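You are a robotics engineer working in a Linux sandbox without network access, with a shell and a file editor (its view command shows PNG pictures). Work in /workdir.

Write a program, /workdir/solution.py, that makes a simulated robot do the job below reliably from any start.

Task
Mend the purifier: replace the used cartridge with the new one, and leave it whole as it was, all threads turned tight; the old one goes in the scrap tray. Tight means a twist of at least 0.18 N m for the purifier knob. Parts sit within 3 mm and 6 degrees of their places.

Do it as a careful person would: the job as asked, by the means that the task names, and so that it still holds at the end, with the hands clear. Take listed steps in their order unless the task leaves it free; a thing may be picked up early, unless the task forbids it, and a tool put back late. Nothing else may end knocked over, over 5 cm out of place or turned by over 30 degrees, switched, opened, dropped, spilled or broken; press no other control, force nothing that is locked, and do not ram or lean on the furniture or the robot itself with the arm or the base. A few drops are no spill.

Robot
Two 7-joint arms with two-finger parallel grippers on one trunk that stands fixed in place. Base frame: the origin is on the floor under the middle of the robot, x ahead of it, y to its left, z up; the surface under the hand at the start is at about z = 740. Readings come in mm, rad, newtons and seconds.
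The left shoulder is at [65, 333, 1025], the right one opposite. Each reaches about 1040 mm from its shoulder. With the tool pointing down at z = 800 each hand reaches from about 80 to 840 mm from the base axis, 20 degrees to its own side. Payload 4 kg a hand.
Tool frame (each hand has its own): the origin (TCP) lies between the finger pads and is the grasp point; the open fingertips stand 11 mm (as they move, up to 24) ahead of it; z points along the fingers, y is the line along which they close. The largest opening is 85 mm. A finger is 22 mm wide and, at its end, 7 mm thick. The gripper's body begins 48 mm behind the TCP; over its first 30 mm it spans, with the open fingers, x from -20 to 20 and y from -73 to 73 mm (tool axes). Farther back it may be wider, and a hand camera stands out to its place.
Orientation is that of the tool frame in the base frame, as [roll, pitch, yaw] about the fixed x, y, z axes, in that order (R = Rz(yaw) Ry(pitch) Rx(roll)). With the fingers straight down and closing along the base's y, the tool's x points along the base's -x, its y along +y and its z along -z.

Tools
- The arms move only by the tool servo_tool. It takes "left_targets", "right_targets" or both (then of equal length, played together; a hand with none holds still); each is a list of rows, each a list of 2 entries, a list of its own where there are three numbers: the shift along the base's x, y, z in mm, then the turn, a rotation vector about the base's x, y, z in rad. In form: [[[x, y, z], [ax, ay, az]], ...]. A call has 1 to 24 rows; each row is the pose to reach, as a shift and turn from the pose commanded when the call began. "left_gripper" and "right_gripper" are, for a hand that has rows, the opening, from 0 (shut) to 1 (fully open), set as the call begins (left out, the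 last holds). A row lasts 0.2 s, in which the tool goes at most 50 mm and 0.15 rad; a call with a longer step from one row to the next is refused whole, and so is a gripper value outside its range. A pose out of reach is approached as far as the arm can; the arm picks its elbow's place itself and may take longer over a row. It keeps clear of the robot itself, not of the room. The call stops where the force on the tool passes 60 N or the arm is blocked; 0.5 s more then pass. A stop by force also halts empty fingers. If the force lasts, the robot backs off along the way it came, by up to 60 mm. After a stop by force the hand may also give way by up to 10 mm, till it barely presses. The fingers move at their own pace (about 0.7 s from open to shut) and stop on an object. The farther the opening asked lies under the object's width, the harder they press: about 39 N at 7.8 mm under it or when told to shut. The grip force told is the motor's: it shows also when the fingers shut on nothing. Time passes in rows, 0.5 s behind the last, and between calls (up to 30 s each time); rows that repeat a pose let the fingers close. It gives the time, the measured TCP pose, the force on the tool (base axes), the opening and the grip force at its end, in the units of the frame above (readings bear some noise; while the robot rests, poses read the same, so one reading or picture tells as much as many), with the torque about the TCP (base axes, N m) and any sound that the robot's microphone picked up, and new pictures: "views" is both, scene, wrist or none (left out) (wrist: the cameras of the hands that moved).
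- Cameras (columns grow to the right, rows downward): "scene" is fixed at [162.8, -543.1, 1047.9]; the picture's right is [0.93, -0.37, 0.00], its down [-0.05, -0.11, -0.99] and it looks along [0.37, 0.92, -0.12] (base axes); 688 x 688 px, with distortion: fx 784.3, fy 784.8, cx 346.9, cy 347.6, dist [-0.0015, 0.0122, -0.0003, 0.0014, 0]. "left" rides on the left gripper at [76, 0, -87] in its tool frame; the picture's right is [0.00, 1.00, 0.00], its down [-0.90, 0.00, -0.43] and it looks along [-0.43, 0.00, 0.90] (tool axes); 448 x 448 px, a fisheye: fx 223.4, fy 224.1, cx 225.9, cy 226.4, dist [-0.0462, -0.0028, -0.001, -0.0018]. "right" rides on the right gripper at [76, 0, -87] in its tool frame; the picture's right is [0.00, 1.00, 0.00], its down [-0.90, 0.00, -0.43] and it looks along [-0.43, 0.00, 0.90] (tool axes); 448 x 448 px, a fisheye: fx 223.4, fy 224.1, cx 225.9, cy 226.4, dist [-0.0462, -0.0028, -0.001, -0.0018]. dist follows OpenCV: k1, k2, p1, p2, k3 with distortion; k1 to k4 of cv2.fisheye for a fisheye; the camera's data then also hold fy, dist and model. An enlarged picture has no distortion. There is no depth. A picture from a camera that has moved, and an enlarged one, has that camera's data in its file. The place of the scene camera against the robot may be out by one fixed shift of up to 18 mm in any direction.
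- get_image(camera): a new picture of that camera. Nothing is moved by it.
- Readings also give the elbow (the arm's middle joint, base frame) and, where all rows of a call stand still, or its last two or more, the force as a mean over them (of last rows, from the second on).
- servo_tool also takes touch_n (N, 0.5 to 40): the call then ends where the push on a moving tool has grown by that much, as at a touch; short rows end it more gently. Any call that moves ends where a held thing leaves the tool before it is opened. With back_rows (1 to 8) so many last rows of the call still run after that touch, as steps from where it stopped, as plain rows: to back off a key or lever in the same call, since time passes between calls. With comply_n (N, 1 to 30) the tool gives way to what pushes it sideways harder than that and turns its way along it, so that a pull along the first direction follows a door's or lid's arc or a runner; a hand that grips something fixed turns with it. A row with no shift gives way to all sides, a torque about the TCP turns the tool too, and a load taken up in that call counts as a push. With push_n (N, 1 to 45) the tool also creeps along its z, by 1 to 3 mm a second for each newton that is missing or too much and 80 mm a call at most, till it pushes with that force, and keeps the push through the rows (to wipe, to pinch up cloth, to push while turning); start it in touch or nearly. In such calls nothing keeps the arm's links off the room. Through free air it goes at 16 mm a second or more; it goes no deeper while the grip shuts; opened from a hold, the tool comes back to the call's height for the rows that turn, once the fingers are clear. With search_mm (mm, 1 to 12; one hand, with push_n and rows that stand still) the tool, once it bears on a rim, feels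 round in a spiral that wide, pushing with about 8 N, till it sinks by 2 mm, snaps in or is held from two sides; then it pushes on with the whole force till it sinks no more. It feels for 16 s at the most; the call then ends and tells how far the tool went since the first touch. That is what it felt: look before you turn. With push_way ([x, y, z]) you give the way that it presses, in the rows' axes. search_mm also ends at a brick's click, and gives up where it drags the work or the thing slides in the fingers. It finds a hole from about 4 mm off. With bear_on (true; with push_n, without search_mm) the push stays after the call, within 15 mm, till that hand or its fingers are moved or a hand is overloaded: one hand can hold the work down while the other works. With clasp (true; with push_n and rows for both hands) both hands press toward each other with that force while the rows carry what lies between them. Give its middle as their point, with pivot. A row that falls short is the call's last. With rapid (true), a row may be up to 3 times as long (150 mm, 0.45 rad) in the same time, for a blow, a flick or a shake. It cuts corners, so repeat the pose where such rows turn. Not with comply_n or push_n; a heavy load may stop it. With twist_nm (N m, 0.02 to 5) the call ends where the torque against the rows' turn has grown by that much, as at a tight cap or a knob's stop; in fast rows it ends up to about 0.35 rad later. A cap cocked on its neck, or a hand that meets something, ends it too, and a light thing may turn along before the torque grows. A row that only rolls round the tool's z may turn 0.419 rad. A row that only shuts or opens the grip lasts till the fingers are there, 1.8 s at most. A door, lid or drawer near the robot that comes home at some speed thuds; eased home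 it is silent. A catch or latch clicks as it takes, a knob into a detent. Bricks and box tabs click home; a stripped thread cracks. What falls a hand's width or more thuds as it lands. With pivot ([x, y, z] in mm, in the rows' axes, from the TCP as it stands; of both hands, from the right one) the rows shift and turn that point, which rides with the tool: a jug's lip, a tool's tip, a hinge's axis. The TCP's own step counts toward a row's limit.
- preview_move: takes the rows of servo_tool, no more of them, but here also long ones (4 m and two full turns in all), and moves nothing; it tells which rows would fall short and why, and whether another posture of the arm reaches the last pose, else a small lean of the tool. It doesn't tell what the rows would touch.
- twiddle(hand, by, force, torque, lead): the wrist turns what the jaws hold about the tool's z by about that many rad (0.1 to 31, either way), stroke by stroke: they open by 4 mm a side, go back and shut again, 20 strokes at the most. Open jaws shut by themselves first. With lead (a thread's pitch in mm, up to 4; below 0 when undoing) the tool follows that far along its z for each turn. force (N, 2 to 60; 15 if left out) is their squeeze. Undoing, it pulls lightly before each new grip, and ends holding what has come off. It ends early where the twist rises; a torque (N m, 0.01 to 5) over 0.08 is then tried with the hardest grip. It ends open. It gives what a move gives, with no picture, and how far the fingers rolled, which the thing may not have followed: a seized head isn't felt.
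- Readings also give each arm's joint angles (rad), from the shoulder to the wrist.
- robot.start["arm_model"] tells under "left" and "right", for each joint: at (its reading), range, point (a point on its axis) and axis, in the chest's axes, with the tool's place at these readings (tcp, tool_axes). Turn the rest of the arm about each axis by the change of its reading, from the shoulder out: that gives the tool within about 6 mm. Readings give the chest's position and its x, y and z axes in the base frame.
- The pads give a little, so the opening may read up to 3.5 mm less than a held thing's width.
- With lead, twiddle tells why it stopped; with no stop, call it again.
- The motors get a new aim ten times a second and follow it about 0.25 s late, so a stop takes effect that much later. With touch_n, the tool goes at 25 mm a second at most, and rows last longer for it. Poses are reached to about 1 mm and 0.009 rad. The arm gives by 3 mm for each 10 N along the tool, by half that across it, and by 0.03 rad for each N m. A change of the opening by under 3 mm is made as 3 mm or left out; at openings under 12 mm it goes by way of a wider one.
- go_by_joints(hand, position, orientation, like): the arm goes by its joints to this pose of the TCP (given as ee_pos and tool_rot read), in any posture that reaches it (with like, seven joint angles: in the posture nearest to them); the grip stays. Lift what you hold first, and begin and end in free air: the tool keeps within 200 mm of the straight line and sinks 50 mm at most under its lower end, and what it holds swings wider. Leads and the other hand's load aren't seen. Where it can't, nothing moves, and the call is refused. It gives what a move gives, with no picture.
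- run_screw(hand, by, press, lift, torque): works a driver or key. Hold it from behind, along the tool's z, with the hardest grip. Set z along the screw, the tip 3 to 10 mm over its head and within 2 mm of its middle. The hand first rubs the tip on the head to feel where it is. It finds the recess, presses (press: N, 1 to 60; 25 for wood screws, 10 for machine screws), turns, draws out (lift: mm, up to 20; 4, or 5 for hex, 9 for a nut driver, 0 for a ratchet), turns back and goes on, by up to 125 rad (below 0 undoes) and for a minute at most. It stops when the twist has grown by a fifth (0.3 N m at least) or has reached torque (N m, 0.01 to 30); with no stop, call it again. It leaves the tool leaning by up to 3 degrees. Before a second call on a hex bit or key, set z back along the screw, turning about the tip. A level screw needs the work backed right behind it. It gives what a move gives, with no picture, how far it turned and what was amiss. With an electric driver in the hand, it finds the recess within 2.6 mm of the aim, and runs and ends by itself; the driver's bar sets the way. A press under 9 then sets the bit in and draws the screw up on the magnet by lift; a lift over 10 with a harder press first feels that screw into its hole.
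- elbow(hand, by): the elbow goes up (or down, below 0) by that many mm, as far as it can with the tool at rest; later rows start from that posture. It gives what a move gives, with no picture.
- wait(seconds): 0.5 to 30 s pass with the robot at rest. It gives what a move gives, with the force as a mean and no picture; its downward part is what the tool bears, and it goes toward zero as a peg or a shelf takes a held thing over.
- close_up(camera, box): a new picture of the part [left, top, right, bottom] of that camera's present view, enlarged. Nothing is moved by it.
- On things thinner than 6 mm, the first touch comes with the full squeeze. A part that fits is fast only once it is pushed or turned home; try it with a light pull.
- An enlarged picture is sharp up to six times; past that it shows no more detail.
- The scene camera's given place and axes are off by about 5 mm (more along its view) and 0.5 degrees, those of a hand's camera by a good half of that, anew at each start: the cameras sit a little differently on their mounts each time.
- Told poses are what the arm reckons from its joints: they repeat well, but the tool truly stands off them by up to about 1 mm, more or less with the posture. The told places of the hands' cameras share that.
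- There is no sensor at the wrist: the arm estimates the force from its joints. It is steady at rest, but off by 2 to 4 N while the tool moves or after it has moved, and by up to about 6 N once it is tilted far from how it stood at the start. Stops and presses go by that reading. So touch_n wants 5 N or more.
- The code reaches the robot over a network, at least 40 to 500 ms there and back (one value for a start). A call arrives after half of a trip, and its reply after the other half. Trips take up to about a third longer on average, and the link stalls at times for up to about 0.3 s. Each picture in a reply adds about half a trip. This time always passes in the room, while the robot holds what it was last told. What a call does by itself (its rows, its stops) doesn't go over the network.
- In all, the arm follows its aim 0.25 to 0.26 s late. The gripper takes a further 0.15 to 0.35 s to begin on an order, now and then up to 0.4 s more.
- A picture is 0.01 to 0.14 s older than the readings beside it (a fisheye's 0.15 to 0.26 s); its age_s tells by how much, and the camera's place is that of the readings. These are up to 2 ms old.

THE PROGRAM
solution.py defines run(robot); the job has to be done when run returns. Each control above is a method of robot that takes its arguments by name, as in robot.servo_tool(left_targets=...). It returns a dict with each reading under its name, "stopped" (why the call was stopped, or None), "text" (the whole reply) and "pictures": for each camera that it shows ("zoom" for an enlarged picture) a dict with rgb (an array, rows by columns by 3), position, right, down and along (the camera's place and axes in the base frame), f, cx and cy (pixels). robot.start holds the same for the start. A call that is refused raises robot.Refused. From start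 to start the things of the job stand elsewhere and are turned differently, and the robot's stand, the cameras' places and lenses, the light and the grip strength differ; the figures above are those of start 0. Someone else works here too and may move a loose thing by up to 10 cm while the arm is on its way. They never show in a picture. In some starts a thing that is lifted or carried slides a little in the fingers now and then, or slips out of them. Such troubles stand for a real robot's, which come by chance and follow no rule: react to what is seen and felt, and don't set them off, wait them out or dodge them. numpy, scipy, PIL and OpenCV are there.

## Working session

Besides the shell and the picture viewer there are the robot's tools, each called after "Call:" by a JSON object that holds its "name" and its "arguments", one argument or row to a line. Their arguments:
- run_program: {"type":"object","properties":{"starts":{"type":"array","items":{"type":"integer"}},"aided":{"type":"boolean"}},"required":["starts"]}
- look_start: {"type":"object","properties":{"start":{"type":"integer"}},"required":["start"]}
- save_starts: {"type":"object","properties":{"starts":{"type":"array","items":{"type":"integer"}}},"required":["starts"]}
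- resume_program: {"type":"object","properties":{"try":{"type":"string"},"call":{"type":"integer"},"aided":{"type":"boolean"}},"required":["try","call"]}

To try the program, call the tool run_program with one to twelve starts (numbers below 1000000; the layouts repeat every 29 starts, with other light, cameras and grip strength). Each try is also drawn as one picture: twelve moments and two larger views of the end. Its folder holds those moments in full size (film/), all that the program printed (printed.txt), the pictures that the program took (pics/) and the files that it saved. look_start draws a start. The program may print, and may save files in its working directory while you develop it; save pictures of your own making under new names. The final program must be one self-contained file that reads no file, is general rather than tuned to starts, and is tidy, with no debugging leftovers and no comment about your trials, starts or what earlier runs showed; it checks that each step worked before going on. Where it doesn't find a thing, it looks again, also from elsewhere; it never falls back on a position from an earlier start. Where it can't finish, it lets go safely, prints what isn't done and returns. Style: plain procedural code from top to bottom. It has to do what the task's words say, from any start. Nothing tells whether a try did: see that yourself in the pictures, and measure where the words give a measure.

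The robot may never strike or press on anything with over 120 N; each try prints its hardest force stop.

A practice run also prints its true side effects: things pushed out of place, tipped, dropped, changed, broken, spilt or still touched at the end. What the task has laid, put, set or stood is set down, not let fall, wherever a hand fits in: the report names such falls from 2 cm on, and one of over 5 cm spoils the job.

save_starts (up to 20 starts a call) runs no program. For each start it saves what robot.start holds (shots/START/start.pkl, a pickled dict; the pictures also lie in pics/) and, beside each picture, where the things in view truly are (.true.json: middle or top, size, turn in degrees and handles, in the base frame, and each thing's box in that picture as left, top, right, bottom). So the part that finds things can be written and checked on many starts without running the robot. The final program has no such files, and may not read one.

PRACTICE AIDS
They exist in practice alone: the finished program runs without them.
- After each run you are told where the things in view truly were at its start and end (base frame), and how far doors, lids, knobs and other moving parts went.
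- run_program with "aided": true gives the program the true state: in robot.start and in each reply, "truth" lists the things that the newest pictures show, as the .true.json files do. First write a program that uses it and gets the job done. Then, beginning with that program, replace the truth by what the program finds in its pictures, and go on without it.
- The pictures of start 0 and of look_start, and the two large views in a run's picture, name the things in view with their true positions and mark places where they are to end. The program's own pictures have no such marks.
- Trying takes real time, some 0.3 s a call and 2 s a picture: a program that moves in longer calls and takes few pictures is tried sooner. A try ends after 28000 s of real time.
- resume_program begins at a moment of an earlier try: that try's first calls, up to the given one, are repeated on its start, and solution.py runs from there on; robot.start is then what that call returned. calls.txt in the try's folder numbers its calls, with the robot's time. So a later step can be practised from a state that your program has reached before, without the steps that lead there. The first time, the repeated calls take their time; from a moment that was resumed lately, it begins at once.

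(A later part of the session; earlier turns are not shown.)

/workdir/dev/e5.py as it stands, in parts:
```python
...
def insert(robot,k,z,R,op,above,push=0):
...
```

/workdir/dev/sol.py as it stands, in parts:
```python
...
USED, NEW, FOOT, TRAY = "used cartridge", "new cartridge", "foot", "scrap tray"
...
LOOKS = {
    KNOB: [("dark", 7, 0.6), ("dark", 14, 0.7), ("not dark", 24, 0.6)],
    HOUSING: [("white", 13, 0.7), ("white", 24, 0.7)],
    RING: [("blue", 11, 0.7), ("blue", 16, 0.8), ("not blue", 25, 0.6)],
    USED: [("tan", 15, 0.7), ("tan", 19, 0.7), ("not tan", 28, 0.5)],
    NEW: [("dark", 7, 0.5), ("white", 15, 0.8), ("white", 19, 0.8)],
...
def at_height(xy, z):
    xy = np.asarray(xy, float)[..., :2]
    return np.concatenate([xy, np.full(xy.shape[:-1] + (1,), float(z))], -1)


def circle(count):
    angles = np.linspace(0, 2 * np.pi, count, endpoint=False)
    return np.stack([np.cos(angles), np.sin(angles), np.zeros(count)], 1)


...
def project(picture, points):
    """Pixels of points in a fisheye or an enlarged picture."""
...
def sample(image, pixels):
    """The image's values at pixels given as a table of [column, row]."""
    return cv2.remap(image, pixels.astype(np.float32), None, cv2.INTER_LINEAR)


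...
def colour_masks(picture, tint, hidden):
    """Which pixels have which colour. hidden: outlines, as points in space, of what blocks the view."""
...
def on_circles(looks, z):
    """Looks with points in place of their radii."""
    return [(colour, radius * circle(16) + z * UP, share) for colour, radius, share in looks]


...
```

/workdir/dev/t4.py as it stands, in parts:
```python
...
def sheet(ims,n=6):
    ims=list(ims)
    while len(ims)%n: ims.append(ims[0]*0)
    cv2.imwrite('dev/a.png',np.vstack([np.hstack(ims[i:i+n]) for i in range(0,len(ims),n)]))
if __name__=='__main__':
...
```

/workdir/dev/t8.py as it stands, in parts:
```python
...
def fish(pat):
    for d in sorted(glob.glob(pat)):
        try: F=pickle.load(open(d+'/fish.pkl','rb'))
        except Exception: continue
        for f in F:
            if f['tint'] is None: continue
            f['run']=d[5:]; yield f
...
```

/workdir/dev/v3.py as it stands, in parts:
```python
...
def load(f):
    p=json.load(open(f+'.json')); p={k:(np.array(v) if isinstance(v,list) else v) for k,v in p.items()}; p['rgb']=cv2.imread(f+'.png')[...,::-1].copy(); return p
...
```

```bash
cd /workdir; echo "== 104"; awk '$1>=134 && $1<=156' runs/044_start104/log.txt | sed 's/ el \[[^]]*\]//; s/array//g; s/  */ /g' | cut -c1-330
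```

```text
== 104
134 422.2 servo 9 [750.2, 225.3, 969.5] [3.138, -0.15, -0.345] F [0.2, -3.7, -3.4] Tz -0.07 w 44.0 41.3 j7 0.253 
134 422.2 STANCE new cartridge [502.92 107.32 842. ] [-0.48 0.15]
135 424.8 servo 10 [435.4, 142.3, 970.3] [-3.135, -0.004, -0.48] F [-0.3, -2.4, -3.0] Tz 0.02 w 44.0 41.1 j7 0.031 
136 424.8 match 1 not table table 553 -> [501.01 97.03] 0.76
137 424.8 fit foot [ 1.77 -9.74 0.08 0. ] share 0.93 at [502.78 106.77 761.92] err (([ -5.22, 15.77, -113.08]), 0)
138 426.1 servo 2 [432.6, 131.6, 970.2] [3.138, 0.002, -0.471] F [0.0, -1.4, -3.4] Tz -0.1 w 44.0 41.4 j7 0.009 
139 426.1 match 1 not table table 555 -> [493.26 99.06] 0.61
140 426.1 fit foot [ 9.91 -8.1 -0.47 0. ] share 0.88 at [503.17 107.16 762.47] err (([ -4.83, 16.16, -112.53]), 0)
141 427.4 servo 2 [427.0, 134.2, 969.6] [3.138, 0.004, -0.48] F [0.9, -3.8, -3.1] Tz -0.18 w 44.0 41.3 j7 0.016 
142 427.4 match 1 not table table 556 -> [503.35 92.64] 0.58
142 427.4 locate raised Setback the foot doesn't show where it was
142 427.4 bring raised Setback the foot doesn't show where it was
142 427.4 bring raised Setback the foot doesn't show where it was
143 428.5 servo 2 [426.9, 134.2, 969.2] [-3.14, -0.003, -0.48] F [1.3, -3.5, -2.2] Tz -0.13 w 44.0 41.4 j7 0.009 
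144 430.3 servo 6 [414.4, 250.2, 1060.0] [-3.14, 0.003, 0.002] F [0.1, -2.9, -3.9] Tz 0.07 w 44.0 41.3 j7 -0.19 
146 432.2 servo 6 [575.3, 250.0, 1060.5] [-3.14, -0.003, 0.0] F [0.0, -3.4, -3.8] Tz 0.02 w 44.0 41.2 j7 -0.059 
148 434.0 servo 6 [574.4, 79.5, 1060.0] [-3.14, -0.003, -0.002] F [-0.3, -1.5, -2.6] Tz 0.04 w 44.0 41.4 j7 -0.377 
150 435.7 servo 5 [414.9, 80.0, 1060.2] [3.14, 0.0, 0.0] F [-0.1, -1.4, -3.4] Tz -0.04 w 44.0 41.7 j7 -0.559 
151 435.7 match 4 not table table 5894 -> [500.29 104.07] 1.03
151 435.7 match 4 red not red 5895 -> [701.99 376.69] 1.02
151 435.7 match 4 dark ground 5903 -> [506.65 245.35] 1.04
151 435.7 match 4 white ground 5909 -> [631.75 167.84] 1.04
151 435.7 match 4 blue ground 4970 -> [425.95 302.61] 1.04
151 435.7 match 4 tan ground 5893 -> [703.39 380.63] 1.01
151 435.7 SURVEY {'foot': ([500.29, 104.07, 762. ]), 'scrap tray': ([701.99, 376.69, 770. ]), 'knob': ([506.65, 245.35, 764. ]), 'housing': ([631.75, 167.84, 842. ]), 'seal ring': ([425.95, 302.61, 756. ]), 'used cartridge': ([703.39, 380.63, 824. ])} front 351.0 wall 517.0 spout 320 true {'foot': (([508., 91., 875.]), 0, -135.0
151 435.7 STANCE new cartridge [500.29 104.07 842. ] [-0.48 0.15]
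152 438.0 servo 6 [433.5, 139.5, 970.2] [-3.141, 0.005, -0.48] F [-0.9, -2.4, -1.1] Tz 0.06 w 44.0 41.2 j7 0.054 
153 438.0 match 1 not table table 556 -> [495.6 99.66] 1.02
154 438.0 fit foot [ 7.43 -7.2 -0.27 0. ] share 0.86 at [503.03 106.86 762.27] err (([ -4.97, 15.86, -112.73]), 0)
154 438.0 LOCATE foot [503.03 106.87 762. ] true (([508., 91., 875.]), 0, -135.0)
155 439.5 servo 3 [503.2, 107.6, 969.3] [3.141, -0.153, -0.487] F [-1.7, -0.9, -2.2] Tz -0.14 w 44.0 41.4 j7 0.093 
156 439.5 fit new cartridge held [ 0.42 -0.11 -0.17 0.14] share 0.64 at [503.58 107.52 976.53] err (([-0.42, -0.48, 0.53]), 0)
156 439.5 HOLD new cartridge [ 1.47 -0.11 -7.09] 0.144
```

```bash
cd /workdir; echo "== 112"; awk '$1>=258 && $1<=302' runs/044_start112/log.txt | sed 's/ el \[[^]]*\]//; s/array//g; s/  */ /g' | cut -c1-260
```

```text
== 112
258 616.0 match 1 dark ground 556 -> [573.26 235.6 ] 1.05
259 616.0 fit new cartridge [-0.27 0.1 0.33 0. ] share 0.90 at [572.99 235.5 819.67] err (([-0.01, 0.5 , -0.33]), 0)
259 616.0 LOCATE new cartridge [572.99 235.49 820. ] true (([573., 235., 820.]), 0, -90.0)
260 618.0 servo 3 {'left_gripper': 0.7764705882352941} [573.4, 236.2, 924.8] [3.141, 0.004, 0.206] F [-1.0, 0.5, -0.2] Tz 0.13 w 66.7 0.1 j7 -0.086 
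261 623.5 servo 24 {'touch_n': 7.0} [573.2, 235.3, 813.3] [3.141, 0.004, 0.208] F [-0.6, -1.9, -0.6] Tz 0.11 w 66.7 0.1 j7 -0.007 
262 623.5 fit new cartridge held [-0.05 -0.13 0.66 -0.01] share 0.88 at [573.15 235.43 819.64] err (([ 0.15, 0.43, -0.36]), 0)
262 623.5 HOLD new cartridge [-0.05 -0.13 -6.34] -0.010
263 626.0 servo 1 {'left_gripper': 0.0} [573.2, 235.4, 813.3] [3.141, 0.002, 0.208] F [-0.3, -1.9, -0.1] Tz 0.1 w 43.2 26.7 j7 -0.007 
264 628.5 servo 9 [572.6, 235.4, 970.3] [3.141, 0.004, 0.208] F [0.2, -0.2, -3.4] Tz -0.13 w 43.2 26.7 j7 -0.106 
264 628.5 STANCE new cartridge [442.33 88.63 842. ] [-0.37 -0.01]
265 630.6 servo 7 [371.6, 116.3, 969.6] [-3.14, -0.005, -0.37] F [0.6, 0.8, -1.2] Tz -0.1 w 42.3 25.8 j7 -0.098 
266 630.6 match 1 not table table 558 -> [439.89 83.78] 1.05
267 630.6 fit foot [ 2.74 -5.35 0.49 0. ] share 0.90 at [442.63 89.14 761.51] err (([ -15.37, 9.14, -113.49]), 0)
267 630.6 LOCATE foot [442.62 89.13 762. ] true (([458., 80., 875.]), 0, -95.0)
268 632.5 servo 3 [443.0, 89.3, 970.4] [3.141, 0.007, -0.377] F [-0.1, -0.9, -1.1] Tz -0.03 w 42.3 25.7 j7 0.014 
269 632.5 fit new cartridge held [-0.18 0.6 0.28 -0.01] share 0.82 at [442.59 88.82 977.12] err (([ 0.59, -1.18, 0.12]), 0)
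269 632.5 HOLD new cartridge [-0.25 0.6 -6.72] -0.008
270 634.2 servo 2 [442.8, 89.3, 969.9] [-3.14, 0.007, -0.377] F [-0.1, -1.0, -1.2] Tz -0.03 w 42.3 25.5 j7 0.014 
271 635.4 servo 3 [442.7, 89.9, 953.7] [-3.14, 0.007, -0.377] F [0.2, -0.3, -1.4] Tz 0.09 w 42.3 24.9 j7 0.021 
272 636.5 servo 2 [443.1, 89.3, 954.4] [3.136, 0.014, -0.368] F [-0.9, -1.0, -0.3] Tz 0.06 w 42.3 24.9 j7 0.021 
273 642.0 servo 24 {'touch_n': 7.0} [443.1, 89.8, 844.0] [-3.14, 0.009, -0.374] F [-0.7, -2.5, -2.2] Tz 0.23 w 42.3 26.1 j7 0.103 
274 643.0 servo 2 {'touch_n': 7.0} [443.0, 88.9, 840.4] [-3.14, 0.009, -0.375] F [-1.8, -0.9, -1.2] Tz 0.2 w 42.3 25.5 j7 0.106 
275 644.4 servo 11 {'touch_n': 7.0} [442.9, 88.9, 840.4] [-3.14, 0.009, -0.374] F [-1.4, -0.2, -1.3] Tz 0.18 w 42.3 25.7 j7 0.103 ['stopped in row 4 (left hand): TOUCH']
275 644.4 bring raised Setback the new cartridge didn't come to rest where it should (5 mm off)
275 644.4 bring raised Setback the new cartridge didn't come to rest where it should (5 mm off)
276 646.7 servo 8 [443.1, 89.3, 969.9] [-3.138, 0.009, -0.375] F [0.6, -2.3, -1.4] Tz -0.02 w 42.3 25.7 j7 0.002 
277 647.8 servo 2 [443.1, 89.2, 970.1] [3.135, 0.0, -0.375] F [-0.8, -1.9, -1.6] Tz -0.02 w 42.3 25.2 j7 0.01 
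278 650.2 servo 9 [414.6, 345.5, 1059.7] [3.14, -0.004, 0.397] F [-1.7, -1.6, -0.8] Tz -0.03 w 42.3 26.0 j7 -0.236 
280 652.3 servo 6 [575.9, 344.7, 1059.7] [-3.136, 0.0, 0.396] F [-1.1, 0.0, -1.0] Tz 0.05 w 42.3 26.3 j7 -0.093 
282 654.4 servo 6 [574.1, 174.7, 1060.0] [3.138, 0.002, 0.405] F [-0.4, -0.9, 0.0] Tz -0.01 w 42.3 25.7 j7 -0.429 
284 656.3 servo 5 [414.5, 175.8, 1059.8] [3.141, -0.002, 0.396] F [1.1, -1.4, -0.6] Tz -0.06 w 42.3 25.4 j7 -0.627 
285 656.3 match 4 not table table 5611 -> [441.99 90.86] 1.05
285 656.3 match 4 red not red 3964 -> [349.1 385.7] 1.01
285 656.3 match 4 dark ground 4968 -> [391.84 216.96] 1.04
285 656.3 match 4 white ground 5091 -> [593.37 57.95] 1.00
285 656.3 match 4 blue ground 5892 -> [518.2 352.63] 1.05
285 656.3 match 4 tan ground 3976 -> [350.88 386.55] 1.01
285 656.3 SURVEY {'foot': ([441.99, 90.86, 762. ]), 'scrap tray': ([349.1, 385.7, 770. ]), 'knob': ([391.84, 216.96, 764. ]), 'housing': ([593.37, 57.95, 842. ]), 'seal ring': ([518.2 , 352.63, 756. ]), 'used cartridge': ([350.88, 386.55, 824. ])} front 315.0 
285 656.3 STANCE new cartridge [441.99 90.86 842. ] [ 0.23 -0.01]
286 658.6 servo 5 [368.4, 72.9, 970.3] [3.138, 0.001, 0.236] F [-0.1, 0.1, 0.5] Tz 0.01 w 42.3 25.9 j7 -0.698 
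287 658.6 match 1 not table table 563 -> [438.26 77.98] 1.01
288 658.6 fit foot [ 4.18 -11.04 0.29 0. ] share 0.90 at [442.44 89.02 761.71] err (([ -15.56, 9.02, -113.29]), 0)
288 658.6 LOCATE foot [442.44 89.02 762. ] true (([458., 80., 875.]), 0, -95.0)
289 660.5 servo 3 [443.6, 90.1, 970.6] [-3.136, 0.008, 0.225] F [-0.1, -0.8, 0.6] Tz -0.02 w 42.3 25.8 j7 -0.504 
290 660.5 fit new cartridge held [-0.09 0.18 5.44 -0.01] share 0.88 at [443.51 89.89 972.16] err (([ 0.51, -0.11, 0.16]), 0)
290 660.5 HOLD new cartridge [-0.14 0.18 -1.56] -0.008
291 662.2 servo 2 [441.7, 88.5, 970.4] [3.14, 0.007, 0.23] F [-1.2, -0.2, -0.6] Tz 0.01 w 42.3 25.8 j7 -0.511 
292 663.5 servo 3 [442.0, 89.6, 958.0] [-3.141, 0.008, 0.23] F [-1.3, -0.7, -1.8] Tz 0.2 w 42.3 25.3 j7 -0.501 
293 664.6 servo 2 [443.4, 88.9, 960.2] [-3.141, 0.008, 0.23] F [-0.8, 0.2, -1.6] Tz 0.0 w 42.3 25.3 j7 -0.503 
294 670.0 servo 24 {'touch_n': 7.0} [442.4, 89.3, 849.0] [-3.14, 0.009, 0.23] F [-1.8, -2.5, 0.1] Tz 0.23 w 42.3 26.6 j7 -0.398 
295 671.1 servo 2 {'touch_n': 7.0} [442.2, 89.2, 844.7] [-3.142, 0.009, 0.23] F [-1.3, -0.6, -2.2] Tz 0.28 w 42.3 25.3 j7 -0.393 
296 673.0 servo 10 {'touch_n': 7.0} [443.0, 89.1, 840.4] [-3.142, 0.007, 0.23] F [1.5, -1.2, 0.7] Tz 0.3 w 42.3 25.9 j7 -0.389 ['stopped in row 6 (left hand): TOUCH']
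297 674.4 servo 7 {'touch_n': 7.0} [442.9, 89.0, 840.4] [-3.142, 0.009, 0.23] F [1.3, -1.2, 0.6] Tz 0.3 w 42.3 25.7 j7 -0.389 ['stopped in row 4 (left hand): TOUCH']
298 675.7 servo 1 {'left_gripper': 0.7529411764705882} [442.9, 89.0, 840.4] [-3.142, 0.009, 0.23] F [1.3, -1.1, 0.2] Tz 0.3 w 63.9 0.1 j7 -0.389 
299 677.5 servo 6 [442.9, 89.6, 924.6] [-3.142, 0.007, 0.23] F [-0.5, -0.6, 0.2] Tz -0.1 w 63.9 0.0 j7 -0.48 
299 677.5 STANCE new cartridge [442.44 89.02 842. ] [0.23 0. ]
300 679.0 servo 3 [368.2, 72.3, 925.2] [3.14, 0.002, 0.22] F [-0.4, 0.2, -0.8] Tz -0.09 w 63.9 0.1 j7 -0.637 
301 679.0 match 1 not table white 552 -> [441.71 88.9 ] 0.96
302 679.0 fit new cartridge [0.44 0.11 0.45 0. ] share 1.00 at [442.15 88.79 841.55] err (([ 0.15, -0.21, -0.45]), 0)
302 679.0 LOCATE new cartridge [442.15 88.78 842. ] true (([442., 89., 842.]), 0, -92.0)
302 679.0 BROUGHT new cartridge foot {'new cartridge': (([442., 89., 842.]), 0, -92.0), 'foot': (([458., 80., 875.]), 0, -95.0)}
302 679.0 STANCE seal ring [518.2 352.63 756. ] [0.64 0. ]
```

```bash
cd /workdir; cat > dev/t30.py <<'E'
import sys,pickle; sys.path.insert(0,'dev')
from sol import *
from PIL import Image
run=sys.argv[1]; ns=[int(a) for a in sys.argv[2:]]
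F=pickle.load(open(f'runs/{run}/fish.pkl','rb'))
ims=[]
for f in F:
    if f['n'] in ns:
        pic,out=f['shot']; m=colour_masks(pic,f['tint'],out)
        print(f['n'],f['tint'])
        c=np.zeros_like(pic['rgb'])
        for k,col in (('table',(0,160,0)),('white',(255,255,255)),('dark',(90,90,90)),('blue',(0,0,255)),('tan',(200,150,50)),('red',(255,0,0))):
            c[m[k]>0]=col
        c[(m['table']>0)&(m['white']>0)]=(150,255,150)
        p=dict(pic,masks=m); xy=f['places'][FOOT]
        for colour,off,sh in on_circles(LOOKS[FOOT],762):
            px=project(pic,at_height(xy,0)+off)
            print('  ',colour,sh,sample(m[colour.replace('not ','')],px[None]).sum(),sample(m['seen'],px[None]).sum())
            for q in px: cv2.circle(c,tuple(int(v) for v in q),1,(255,0,255),-1)
        ims.append(np.vstack([pic['rgb'],c]))
Image.fromarray(np.hstack(ims)).save('dev/a.png')
E
python3 dev/t30.py 044_start104 136 139 142 153
```

```text
136 [-0.07047832 -0.08941609]
   not table 0.6 8.139648 16.0
   not table 0.6 10.193359 16.0
   white 0.5 9.56543 16.0
   table 0.6 16.0 16.0
139 [-0.07047832 -0.08941609]
   not table 0.6 10.28125 16.0
   not table 0.6 7.495117 16.0
   white 0.5 6.0 16.0
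   table 0.6 16.0 16.0
142 [-0.07047832 -0.08941609]
   not table 0.6 8.677734 16.0
   not table 0.6 7.973633 16.0
   white 0.5 4.9628906 16.0
   table 0.6 16.0 16.0
153 [-0.07705978 -0.09822591]
   not table 0.6 1.9589844 16.0
   not table 0.6 6.736328 16.0
   white 0.5 14.59375 16.0
   table 0.6 16.0 16.0
```

View /workdir/dev/a.png

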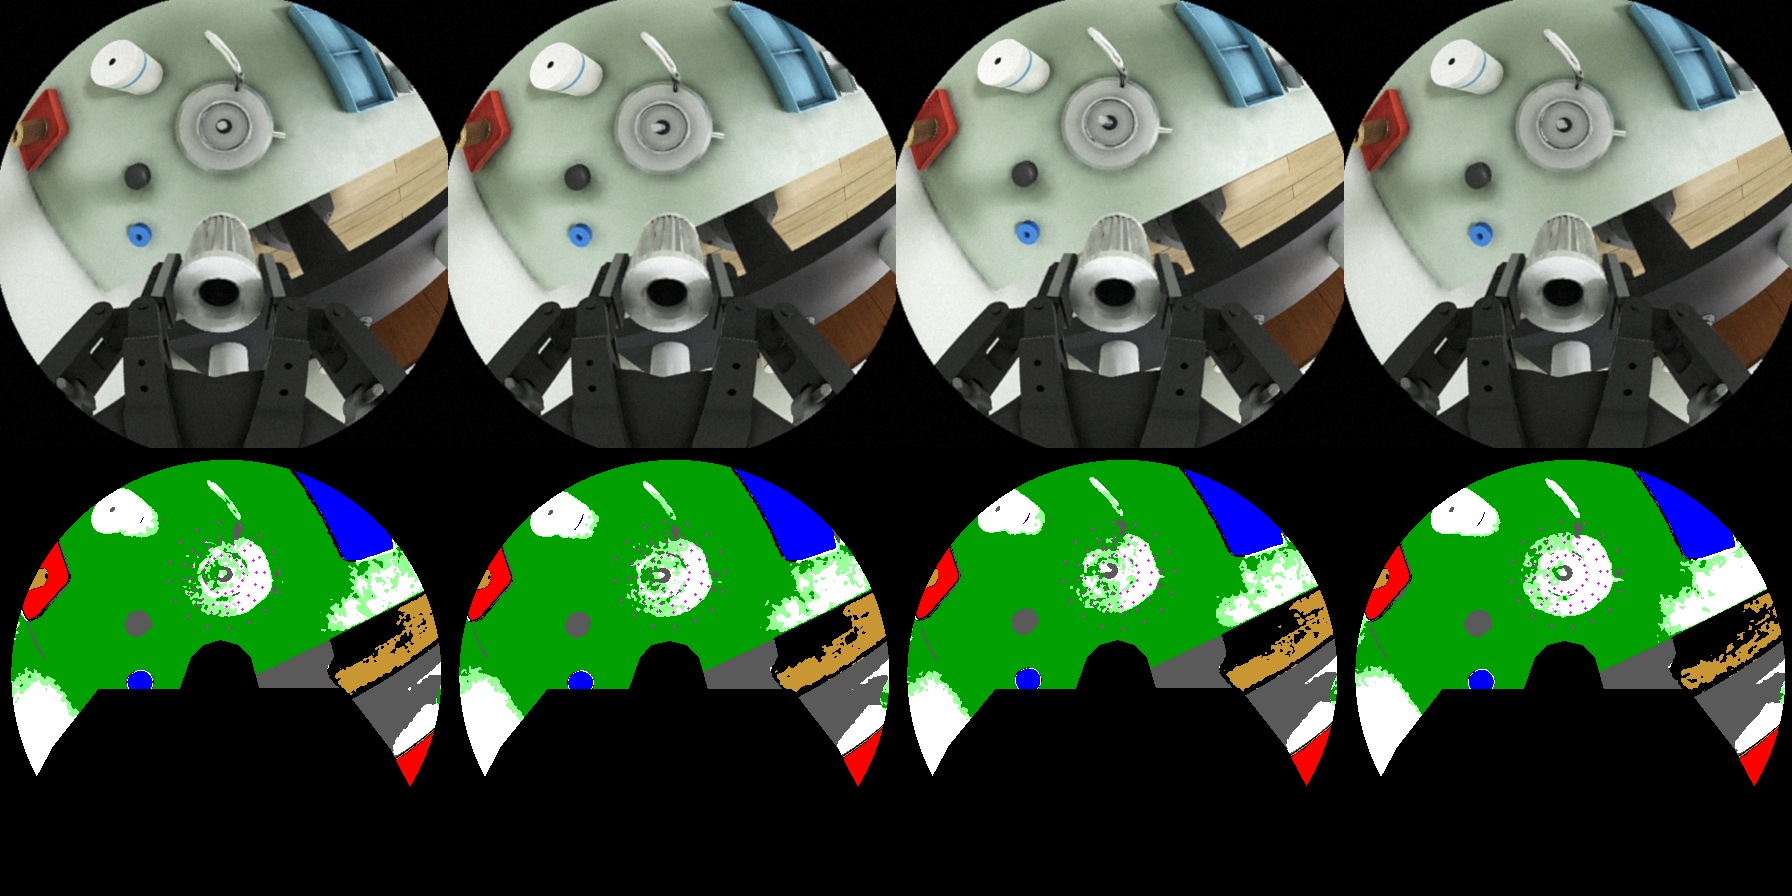

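```bash
cd /workdir; for r in runs/03[5-9]_* runs/04*; do [ -f $r/log.txt ] && grep -H "  match [14] " $r/log.txt; done | awk '{s=$NF; if (s<0.85) print}' | sed 's/runs\///; s/log.txt://; s/  */ /g' | grep -v "ground ground\|not ground" | awk '{print}' | cut -c1-120 | head -70; ls runs | wc -l; ls runs/*/fish.pkl | wc -l
```

```text
036_start38/ 82 561.7 match 1 not table not dark 556 -> [468.06 123.93] 0.04
036_start38/122 632.1 match 1 not table not dark 561 -> [457.52 133.45] 0.04
037_start38/ 93 881.7 match 1 not table not dark 563 -> [490.13 112.38] 0.13
037_start38/133 955.6 match 1 not table not dark 553 -> [479.4 110.72] 0.12
038_start38/ 43 467.0 match 1 not table not tan 559 -> [420. 124.] 0.00
039_start36/ 11 18.1 match 4 not table not dark 0 -> [0. 0.] 0.00
039_start36/ 11 18.1 match 4 not table not dark 58692 -> [550.7 158.49] 0.68
039_start36/ 11 18.1 match 4 dark ground 0 -> [0. 0.] 0.00
039_start36/ 11 18.1 match 4 red not red 0 -> [0. 0.] 0.00
039_start36/ 21 28.4 match 4 not table not dark 0 -> [0. 0.] 0.00
039_start36/ 32 40.0 match 4 not table not dark 0 -> [0. 0.] 0.00
039_start36/ 32 40.0 match 4 not table not dark 58206 -> [549.24 157.28] 0.80
039_start46/ 11 20.3 match 4 not table not dark 0 -> [0. 0.] 0.00
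039_start46/ 11 20.3 match 4 dark ground 0 -> [0. 0.] 0.00
039_start46/ 11 20.3 match 4 red not red 0 -> [0. 0.] 0.00
039_start46/138 436.1 match 1 not table white 558 -> [504.65 108.76] 0.82
039_start46/157 455.0 match 4 dark ground 0 -> [0. 0.] 0.00
039_start46/178 479.1 match 4 dark ground 0 -> [0. 0.] 0.00
039_start46/199 506.3 match 4 dark ground 0 -> [0. 0.] 0.00
039_start46/201 509.0 match 1 not table white 559 -> [504.27 109.15] 0.83
039_start46/204 510.8 match 1 not table white 559 -> [504.42 107.8 ] 0.82
039_start46/220 528.1 match 4 dark ground 0 -> [0. 0.] 0.00
039_start50/ 11 17.9 match 4 not table not dark 0 -> [0. 0.] 0.00
039_start50/ 11 17.9 match 4 dark ground 0 -> [0. 0.] 0.00
039_start50/ 11 17.9 match 4 red not red 0 -> [0. 0.] 0.00
039_start52/ 11 20.2 match 4 not table not dark 0 -> [0. 0.] 0.00
039_start52/ 11 20.2 match 4 dark ground 0 -> [0. 0.] 0.00
039_start52/ 11 20.2 match 4 red not red 0 -> [0. 0.] 0.00
039_start53/ 11 18.3 match 4 not table not dark 0 -> [0. 0.] 0.00
039_start53/ 11 18.3 match 4 dark ground 0 -> [0. 0.] 0.00
039_start53/ 11 18.3 match 4 red not red 0 -> [0. 0.] 0.00
039_start54/ 11 19.3 match 4 not table not dark 0 -> [0. 0.] 0.00
039_start54/ 11 19.3 match 4 dark ground 0 -> [0. 0.] 0.00
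039_start54/ 11 19.3 match 4 red not red 0 -> [0. 0.] 0.00
039_start56/ 11 17.2 match 4 not table not dark 0 -> [0. 0.] 0.00
039_start56/ 11 17.2 match 4 dark ground 0 -> [0. 0.] 0.00
039_start56/ 11 17.2 match 4 red not red 0 -> [0. 0.] 0.00
039_start56/121 396.1 match 4 tan ground 5899 -> [648.06 208.75] 0.66
039_start56/121 396.1 match 4 tan ground 40916 -> [646.95 -85.52] 0.82
039_start56/187 492.4 match 4 dark ground 5899 -> [652.54 200.87] 0.51
039_start56/208 511.3 match 4 dark ground 5899 -> [648.08 209.32] 0.59
039_start56/229 530.6 match 4 dark ground 5899 -> [647.7 205.62] 0.48
039_start56/250 550.3 match 4 dark ground 5899 -> [651.76 201.05] 0.53
039_start57/ 11 18.9 match 4 not table not dark 0 -> [0. 0.] 0.00
039_start57/ 11 18.9 match 4 dark ground 0 -> [0. 0.] 0.00
039_start57/ 11 18.9 match 4 red not red 0 -> [0. 0.] 0.00
040_start30/ 11 19.3 match 4 not table not dark 0 -> [0. 0.] 0.00
040_start30/ 11 19.3 match 4 dark ground 0 -> [0. 0.] 0.00
040_start30/ 11 19.3 match 4 red not red 0 -> [0. 0.] 0.00
040_start30/144 454.5 match 4 dark ground 4483 -> [582.8 209.1] 0.53
040_start30/144 454.5 match 4 dark ground 24009 -> [582.8 209.1] 0.53
040_start30/165 477.3 match 4 dark ground 4483 -> [581.98 216.88] 0.43
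040_start30/165 477.3 match 4 dark ground 25584 -> [581.98 216.88] 0.43
040_start30/186 499.7 match 4 dark ground 4485 -> [591.35 204.22] 0.37
040_start30/186 499.7 match 4 dark ground 25600 -> [591.35 204.22] 0.37
040_start30/207 522.1 match 4 dark ground 4485 -> [582.94 204.53] 0.57
040_start30/207 522.1 match 4 dark ground 25631 -> [582.94 204.53] 0.57
040_start30/228 545.0 match 4 dark ground 4485 -> [581.91 217.16] 0.44
040_start30/228 545.0 match 4 dark ground 25693 -> [581.91 217.16] 0.44
040_start40/ 11 19.6 match 4 not table not dark 0 -> [0. 0.] 0.00
040_start40/ 11 19.6 match 4 dark ground 0 -> [0. 0.] 0.00
040_start40/ 11 19.6 match 4 red not red 0 -> [0. 0.] 0.00
040_start43/ 11 20.1 match 4 not table not dark 0 -> [0. 0.] 0.00
040_start43/ 11 20.1 match 4 dark ground 0 -> [0. 0.] 0.00
040_start43/ 11 20.1 match 4 red not red 0 -> [0. 0.] 0.00
040_start43/ 13 23.3 match 1 not table not dark 555 -> [555.22 198.39] 0.73
040_start43/250 820.0 match 1 not table not dark 553 -> [551.8 202.98] 0.80
040_start47/ 11 18.2 match 4 not table not dark 0 -> [0. 0.] 0.00
040_start47/ 11 18.2 match 4 dark ground 0 -> [0. 0.] 0.00
040_start47/ 11 18.2 match 4 red not red 0 -> [0. 0.] 0.00
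109
82
```

```bash
cd /workdir; for r in runs/044_*; do grep -h "  fit " $r/log.txt; done | python3 -c "
import sys,re,collections
d=collections.defaultdict(list)
for l in sys.stdin:
    m=re.search(r'fit ([a-z ]+?) +(held)? *\[.*share ([0-9.]+)',l)
    d[(m[1],m[2])].append(float(m[3]))
for k,v in d.items(): print(k,len(v),sorted(v)[:6])
"; grep -h TIGHT runs/044_*/log.txt | sed 's/array//g; s/  */ /g' | cut -c1-130
```

```text
('knob', None) 156 [0.33, 0.35, 0.38, 0.39, 0.39, 0.4]
('knob', 'held') 62 [0.75, 0.84, 0.85, 0.85, 0.86, 0.86]
('housing', None) 48 [0.67, 0.67, 0.7, 0.72, 0.77, 0.78]
('housing', 'held') 48 [0.71, 0.73, 0.75, 0.76, 0.76, 0.76]
('seal ring', None) 52 [0.83, 0.85, 0.86, 0.88, 0.89, 0.91]
('seal ring', 'held') 51 [0.27, 0.76, 0.77, 0.79, 0.79, 0.79]
('used cartridge', None) 38 [0.62, 0.62, 0.68, 0.68, 0.7, 0.7]
('used cartridge', 'held') 25 [0.73, 0.74, 0.74, 0.75, 0.75, 0.76]
('new cartridge', None) 26 [0.89, 0.9, 0.9, 0.91, 0.92, 0.92]
('new cartridge', 'held') 26 [0.1, 0.64, 0.7, 0.73, 0.75, 0.76]
('foot', None) 51 [0.67, 0.67, 0.68, 0.71, 0.71, 0.71]
251 770.9 TIGHT rel 45.0 (([550., 193., 888.]), 0, -76.0) (([559., 178., 875.]), 0, -121.0)
271 795.2 TIGHT rel 24.0 (([550., 193., 888.]), 0, -97.0) (([559., 178., 875.]), 0, -121.0)
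228 755.5 TIGHT rel -109.0 (([424., 99., 888.]), 0, 124.0) (([432., 83., 875.]), 0, -127.0)
250 785.6 TIGHT rel -127.0 (([424., 99., 888.]), 0, 106.0) (([432., 83., 875.]), 0, -127.0)
251 820.5 TIGHT rel 98.0 (([564., 72., 888.]), 0, -3.0) (([577., 61., 875.]), 0, -101.0)
271 848.0 TIGHT rel 77.0 (([564., 72., 888.]), 0, -24.0) (([577., 61., 875.]), 0, -101.0)
246 742.7 TIGHT rel 92.0 (([503., 108., 888.]), 0, -44.0) (([508., 91., 875.]), 0, -136.0)
266 765.8 TIGHT rel 74.0 (([503., 108., 888.]), 0, -62.0) (([508., 91., 875.]), 0, -136.0)
258 791.6 TIGHT rel 66.0 (([645., 185., 888.]), 0, -30.0) (([660., 175., 875.]), 0, -96.0)
279 818.2 TIGHT rel 45.0 (([645., 185., 888.]), 0, -51.0) (([660., 175., 875.]), 0, -96.0)
231 757.1 TIGHT rel 80.0 (([546., 124., 888.]), 0, -14.0) (([561., 115., 875.]), 0, -94.0)
253 785.3 TIGHT rel 59.0 (([547., 123., 888.]), 0, -35.0) (([562., 114., 875.]), 0, -94.0)
228 734.1 TIGHT rel 93.0 (([496., 74., 888.]), 0, 18.0) (([513., 70., 875.]), 0, -75.0)
248 757.8 TIGHT rel 70.0 (([496., 74., 888.]), 0, -5.0) (([513., 70., 875.]), 0, -75.0)
272 784.0 TIGHT rel 118.0 (([638., 252., 888.]), 0, 41.0) (([655., 248., 875.]), 0, -77.0)
292 807.4 TIGHT rel 96.0 (([638., 252., 888.]), 0, 19.0) (([655., 248., 875.]), 0, -77.0)
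229 762.8 TIGHT rel 75.0 (([484., 73., 888.]), 0, -41.0) (([495., 59., 875.]), 0, -116.0)
249 789.6 TIGHT rel 52.0 (([484., 73., 888.]), 0, -64.0) (([495., 59., 875.]), 0, -116.0)
235 735.3 TIGHT rel -132.0 (([377., 149., 888.]), 0, 87.0) (([380., 131., 875.]), 0, -141.0)
255 759.4 TIGHT rel -149.0 (([377., 149., 888.]), 0, 70.0) (([380., 131., 875.]), 0, -141.0)
228 731.5 TIGHT rel -98.0 (([377., 74., 888.]), 0, 148.0) (([388., 60., 875.]), 0, -114.0)
251 760.4 TIGHT rel -120.0 (([377., 74., 888.]), 0, 126.0) (([388., 60., 875.]), 0, -114.0)
380 973.4 TIGHT rel 64.0 (([443., 89., 888.]), 0, -31.0) (([457., 80., 875.]), 0, -95.0)
404 1003.7 TIGHT rel 48.0 (([443., 89., 888.]), 0, -47.0) (([457., 80., 875.]), 0, -95.0)
```

```bash
cd /workdir; for r in runs/044_*; do echo -n "$r: "; awk '$1<32' $r/log.txt | grep "  fit knob" | sed 's/.*share \([0-9.]*\).*/\1/' | tr '\n' ' '; grep -h MOUNT $r/log.txt | sed 's/.*miss/miss/'; done; grep -h "  fit knob  " runs/044_*/log.txt | awk '{for(i=1;i<=NF;i++) if($i=="share" && $(i+1)<0.7) print}' | sed 's/array//g; s/  */ /g' | cut -c1-150
```

```text
runs/044_start101: 1.00 1.00 1.00 1.00 1.00 1.00 1.00 0.99 miss 0.38
runs/044_start102: 1.00 1.00 1.00 1.00 1.00 0.99 0.99 0.99 miss 0.22
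runs/044_start103: 1.00 1.00 1.00 0.98 1.00 1.00 0.98 0.97 miss 0.18
runs/044_start104: 1.00 1.00 1.00 1.00 1.00 1.00 1.00 1.00 miss 0.27
runs/044_start105: 1.00 1.00 1.00 1.00 1.00 1.00 1.00 1.00 miss 0.15
runs/044_start106: 1.00 1.00 1.00 1.00 0.99 1.00 0.99 0.99 miss 0.37
runs/044_start107: 1.00 1.00 1.00 1.00 1.00 1.00 0.99 1.00 miss 0.25
runs/044_start108: 1.00 1.00 1.00 0.98 1.00 1.00 1.00 0.99 miss 0.59
runs/044_start109: 1.00 1.00 1.00 0.97 1.00 1.00 1.00 0.98 miss 0.23
runs/044_start110: 1.00 1.00 1.00 0.99 1.00 1.00 1.00 1.00 miss 0.23
runs/044_start111: 1.00 1.00 1.00 1.00 1.00 1.00 1.00 0.99 miss 0.26
runs/044_start112: 1.00 1.00 1.00 1.00 0.99 0.99 0.89 0.98 miss 0.24
 61 286.9 fit knob [ 2.23 2.43 -1.85 0. ] share 0.39 at [418. 243.6 765.85] err (([ 4. , -4.4 , -18.15]), 90)
 64 288.6 fit knob [ 2.38 2.33 -1.92 0. ] share 0.33 at [417.85 243.65 765.92] err (([ 3.85, -4.35, -18.08]), 90)
 67 290.3 fit knob [ 3.36 3.24 -1.58 0. ] share 0.40 at [419.11 242.71 765.58] err (([ 5.11, -5.29, -18.42]), 90)
124 402.3 fit knob [ 5.07 -10.09 -9.44 0. ] share 0.39 at [482.45 266.72 773.44] err (([ 3.45, 8.72, -7.56]), 90)
127 403.9 fit knob [ 4.44 -9.99 -10.5 0. ] share 0.38 at [482.43 266.45 774.5 ] err (([ 3.43, 8.45, -6.5 ]), 90)
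130 405.6 fit knob [ 3.64 -10.67 -4.43 0. ] share 0.35 at [481.62 266.83 768.43] err (([ 2.62, 8.83, -12.57]), 90)
```

```bash
cd /workdir; for r in runs/039_* runs/04*; do [ -f $r/log.txt ] && { echo -n "$r: "; grep  "  match 1 not table" $r/log.txt | awk '{print $NF}' | sort -n | head -5 | tr '\n' ' '; echo -n " | survey: "; grep  "  match 4 not table" $r/log.txt | awk '$NF>0 {print $NF}' | sort -n | head -2 | tr '\n' ' '; echo; }; done
```

```text
runs/039_start36: 0.95 1.01 1.02 1.02 1.02  | survey: 0.68 0.80 
runs/039_start46: 0.82 0.82 0.83 0.85 0.86  | survey: 1.00 1.05 
runs/039_start50: 1.04 1.04 1.04 1.04 1.04  | survey: 1.01 
runs/039_start52: 1.04 1.04 1.05 1.05 1.05  | survey: 1.01 1.05 
runs/039_start53: 1.05 1.05 1.05 1.05 1.05  | survey: 1.03 1.04 
runs/039_start54: 1.05 1.05 1.05 1.05 1.05  | survey: 1.01 
runs/039_start56: 0.90 0.90 0.91 0.91 0.92  | survey: 0.99 1.00 
runs/039_start57: 1.04 1.04 1.04 1.05 1.05  | survey: 0.93 
runs/040_start30: 0.87 0.89 0.92 0.93 0.94  | survey: 1.02 1.04 
runs/040_start40: 1.02 1.03 1.03 1.04 1.04  | survey: 0.90 1.03 
runs/040_start43: 0.73 0.80 1.02 1.03 1.03  | survey: 0.93 
runs/040_start47: 1.04 1.04 1.04 1.05 1.05  | survey: 1.02 1.03 
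runs/040_start48: 1.04 1.04 1.04 1.05 1.05  | survey: 1.01 
runs/040_start49: 1.05 1.05 1.05 1.05 1.05  | survey: 1.03 
runs/040_start51: 1.04 1.04 1.04 1.04 1.04  | survey: 0.81 1.03 
runs/040_start55: 1.04 1.04 1.05 1.05 1.05  | survey: 1.00 
runs/040_start75: 1.03 1.04 1.04 1.04 1.04  | survey: 0.67 
runs/040_start81: 1.04 1.04 1.04 1.05 1.05  | survey: 1.01 
runs/040_start85: 0.15 0.21 0.23 0.23 0.24  | survey: 1.00 1.04 
runs/041_start30: 0.88 0.89 0.89 0.90 0.90  | survey: 1.04 1.04 
runs/042_start85: 1.04 1.05  | survey: 
runs/043_start30: 0.89 0.92 0.93 0.93 0.93  | survey: 1.04 1.04 
runs/044_start101: 1.04 1.04 1.04 1.05 1.05  | survey: 1.00 1.05 
runs/044_start102: 1.04 1.05 1.05 1.05 1.05  | survey: 1.01 
runs/044_start103: 1.04 1.04 1.05 1.05 1.05  | survey: 1.01 1.03 
runs/044_start104: 0.58 0.61 0.76 0.85 0.89  | survey: 0.56 1.03 
runs/044_start105: 1.04 1.04 1.04 1.05 1.05  | survey: 1.02 1.02 
runs/044_start106: 1.04 1.04 1.04 1.05 1.05  | survey: 1.01 
runs/044_start107: 1.04 1.04 1.04 1.05 1.05  | survey: 1.01 
runs/044_start108: 0.87 0.99 1.03 1.03 1.03  | survey: 1.00 1.01 
runs/044_start109: 1.04 1.04 1.04 1.05 1.05  | survey: 0.85 
runs/044_start110: 1.04 1.04 1.04 1.05 1.05  | survey: 0.87 
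runs/044_start111: 1.05 1.05 1.05 1.05 1.05  | survey: 1.02 
runs/044_start112: 0.05 0.06 0.92 0.96 0.98  | survey: 0.64 0.86 
```

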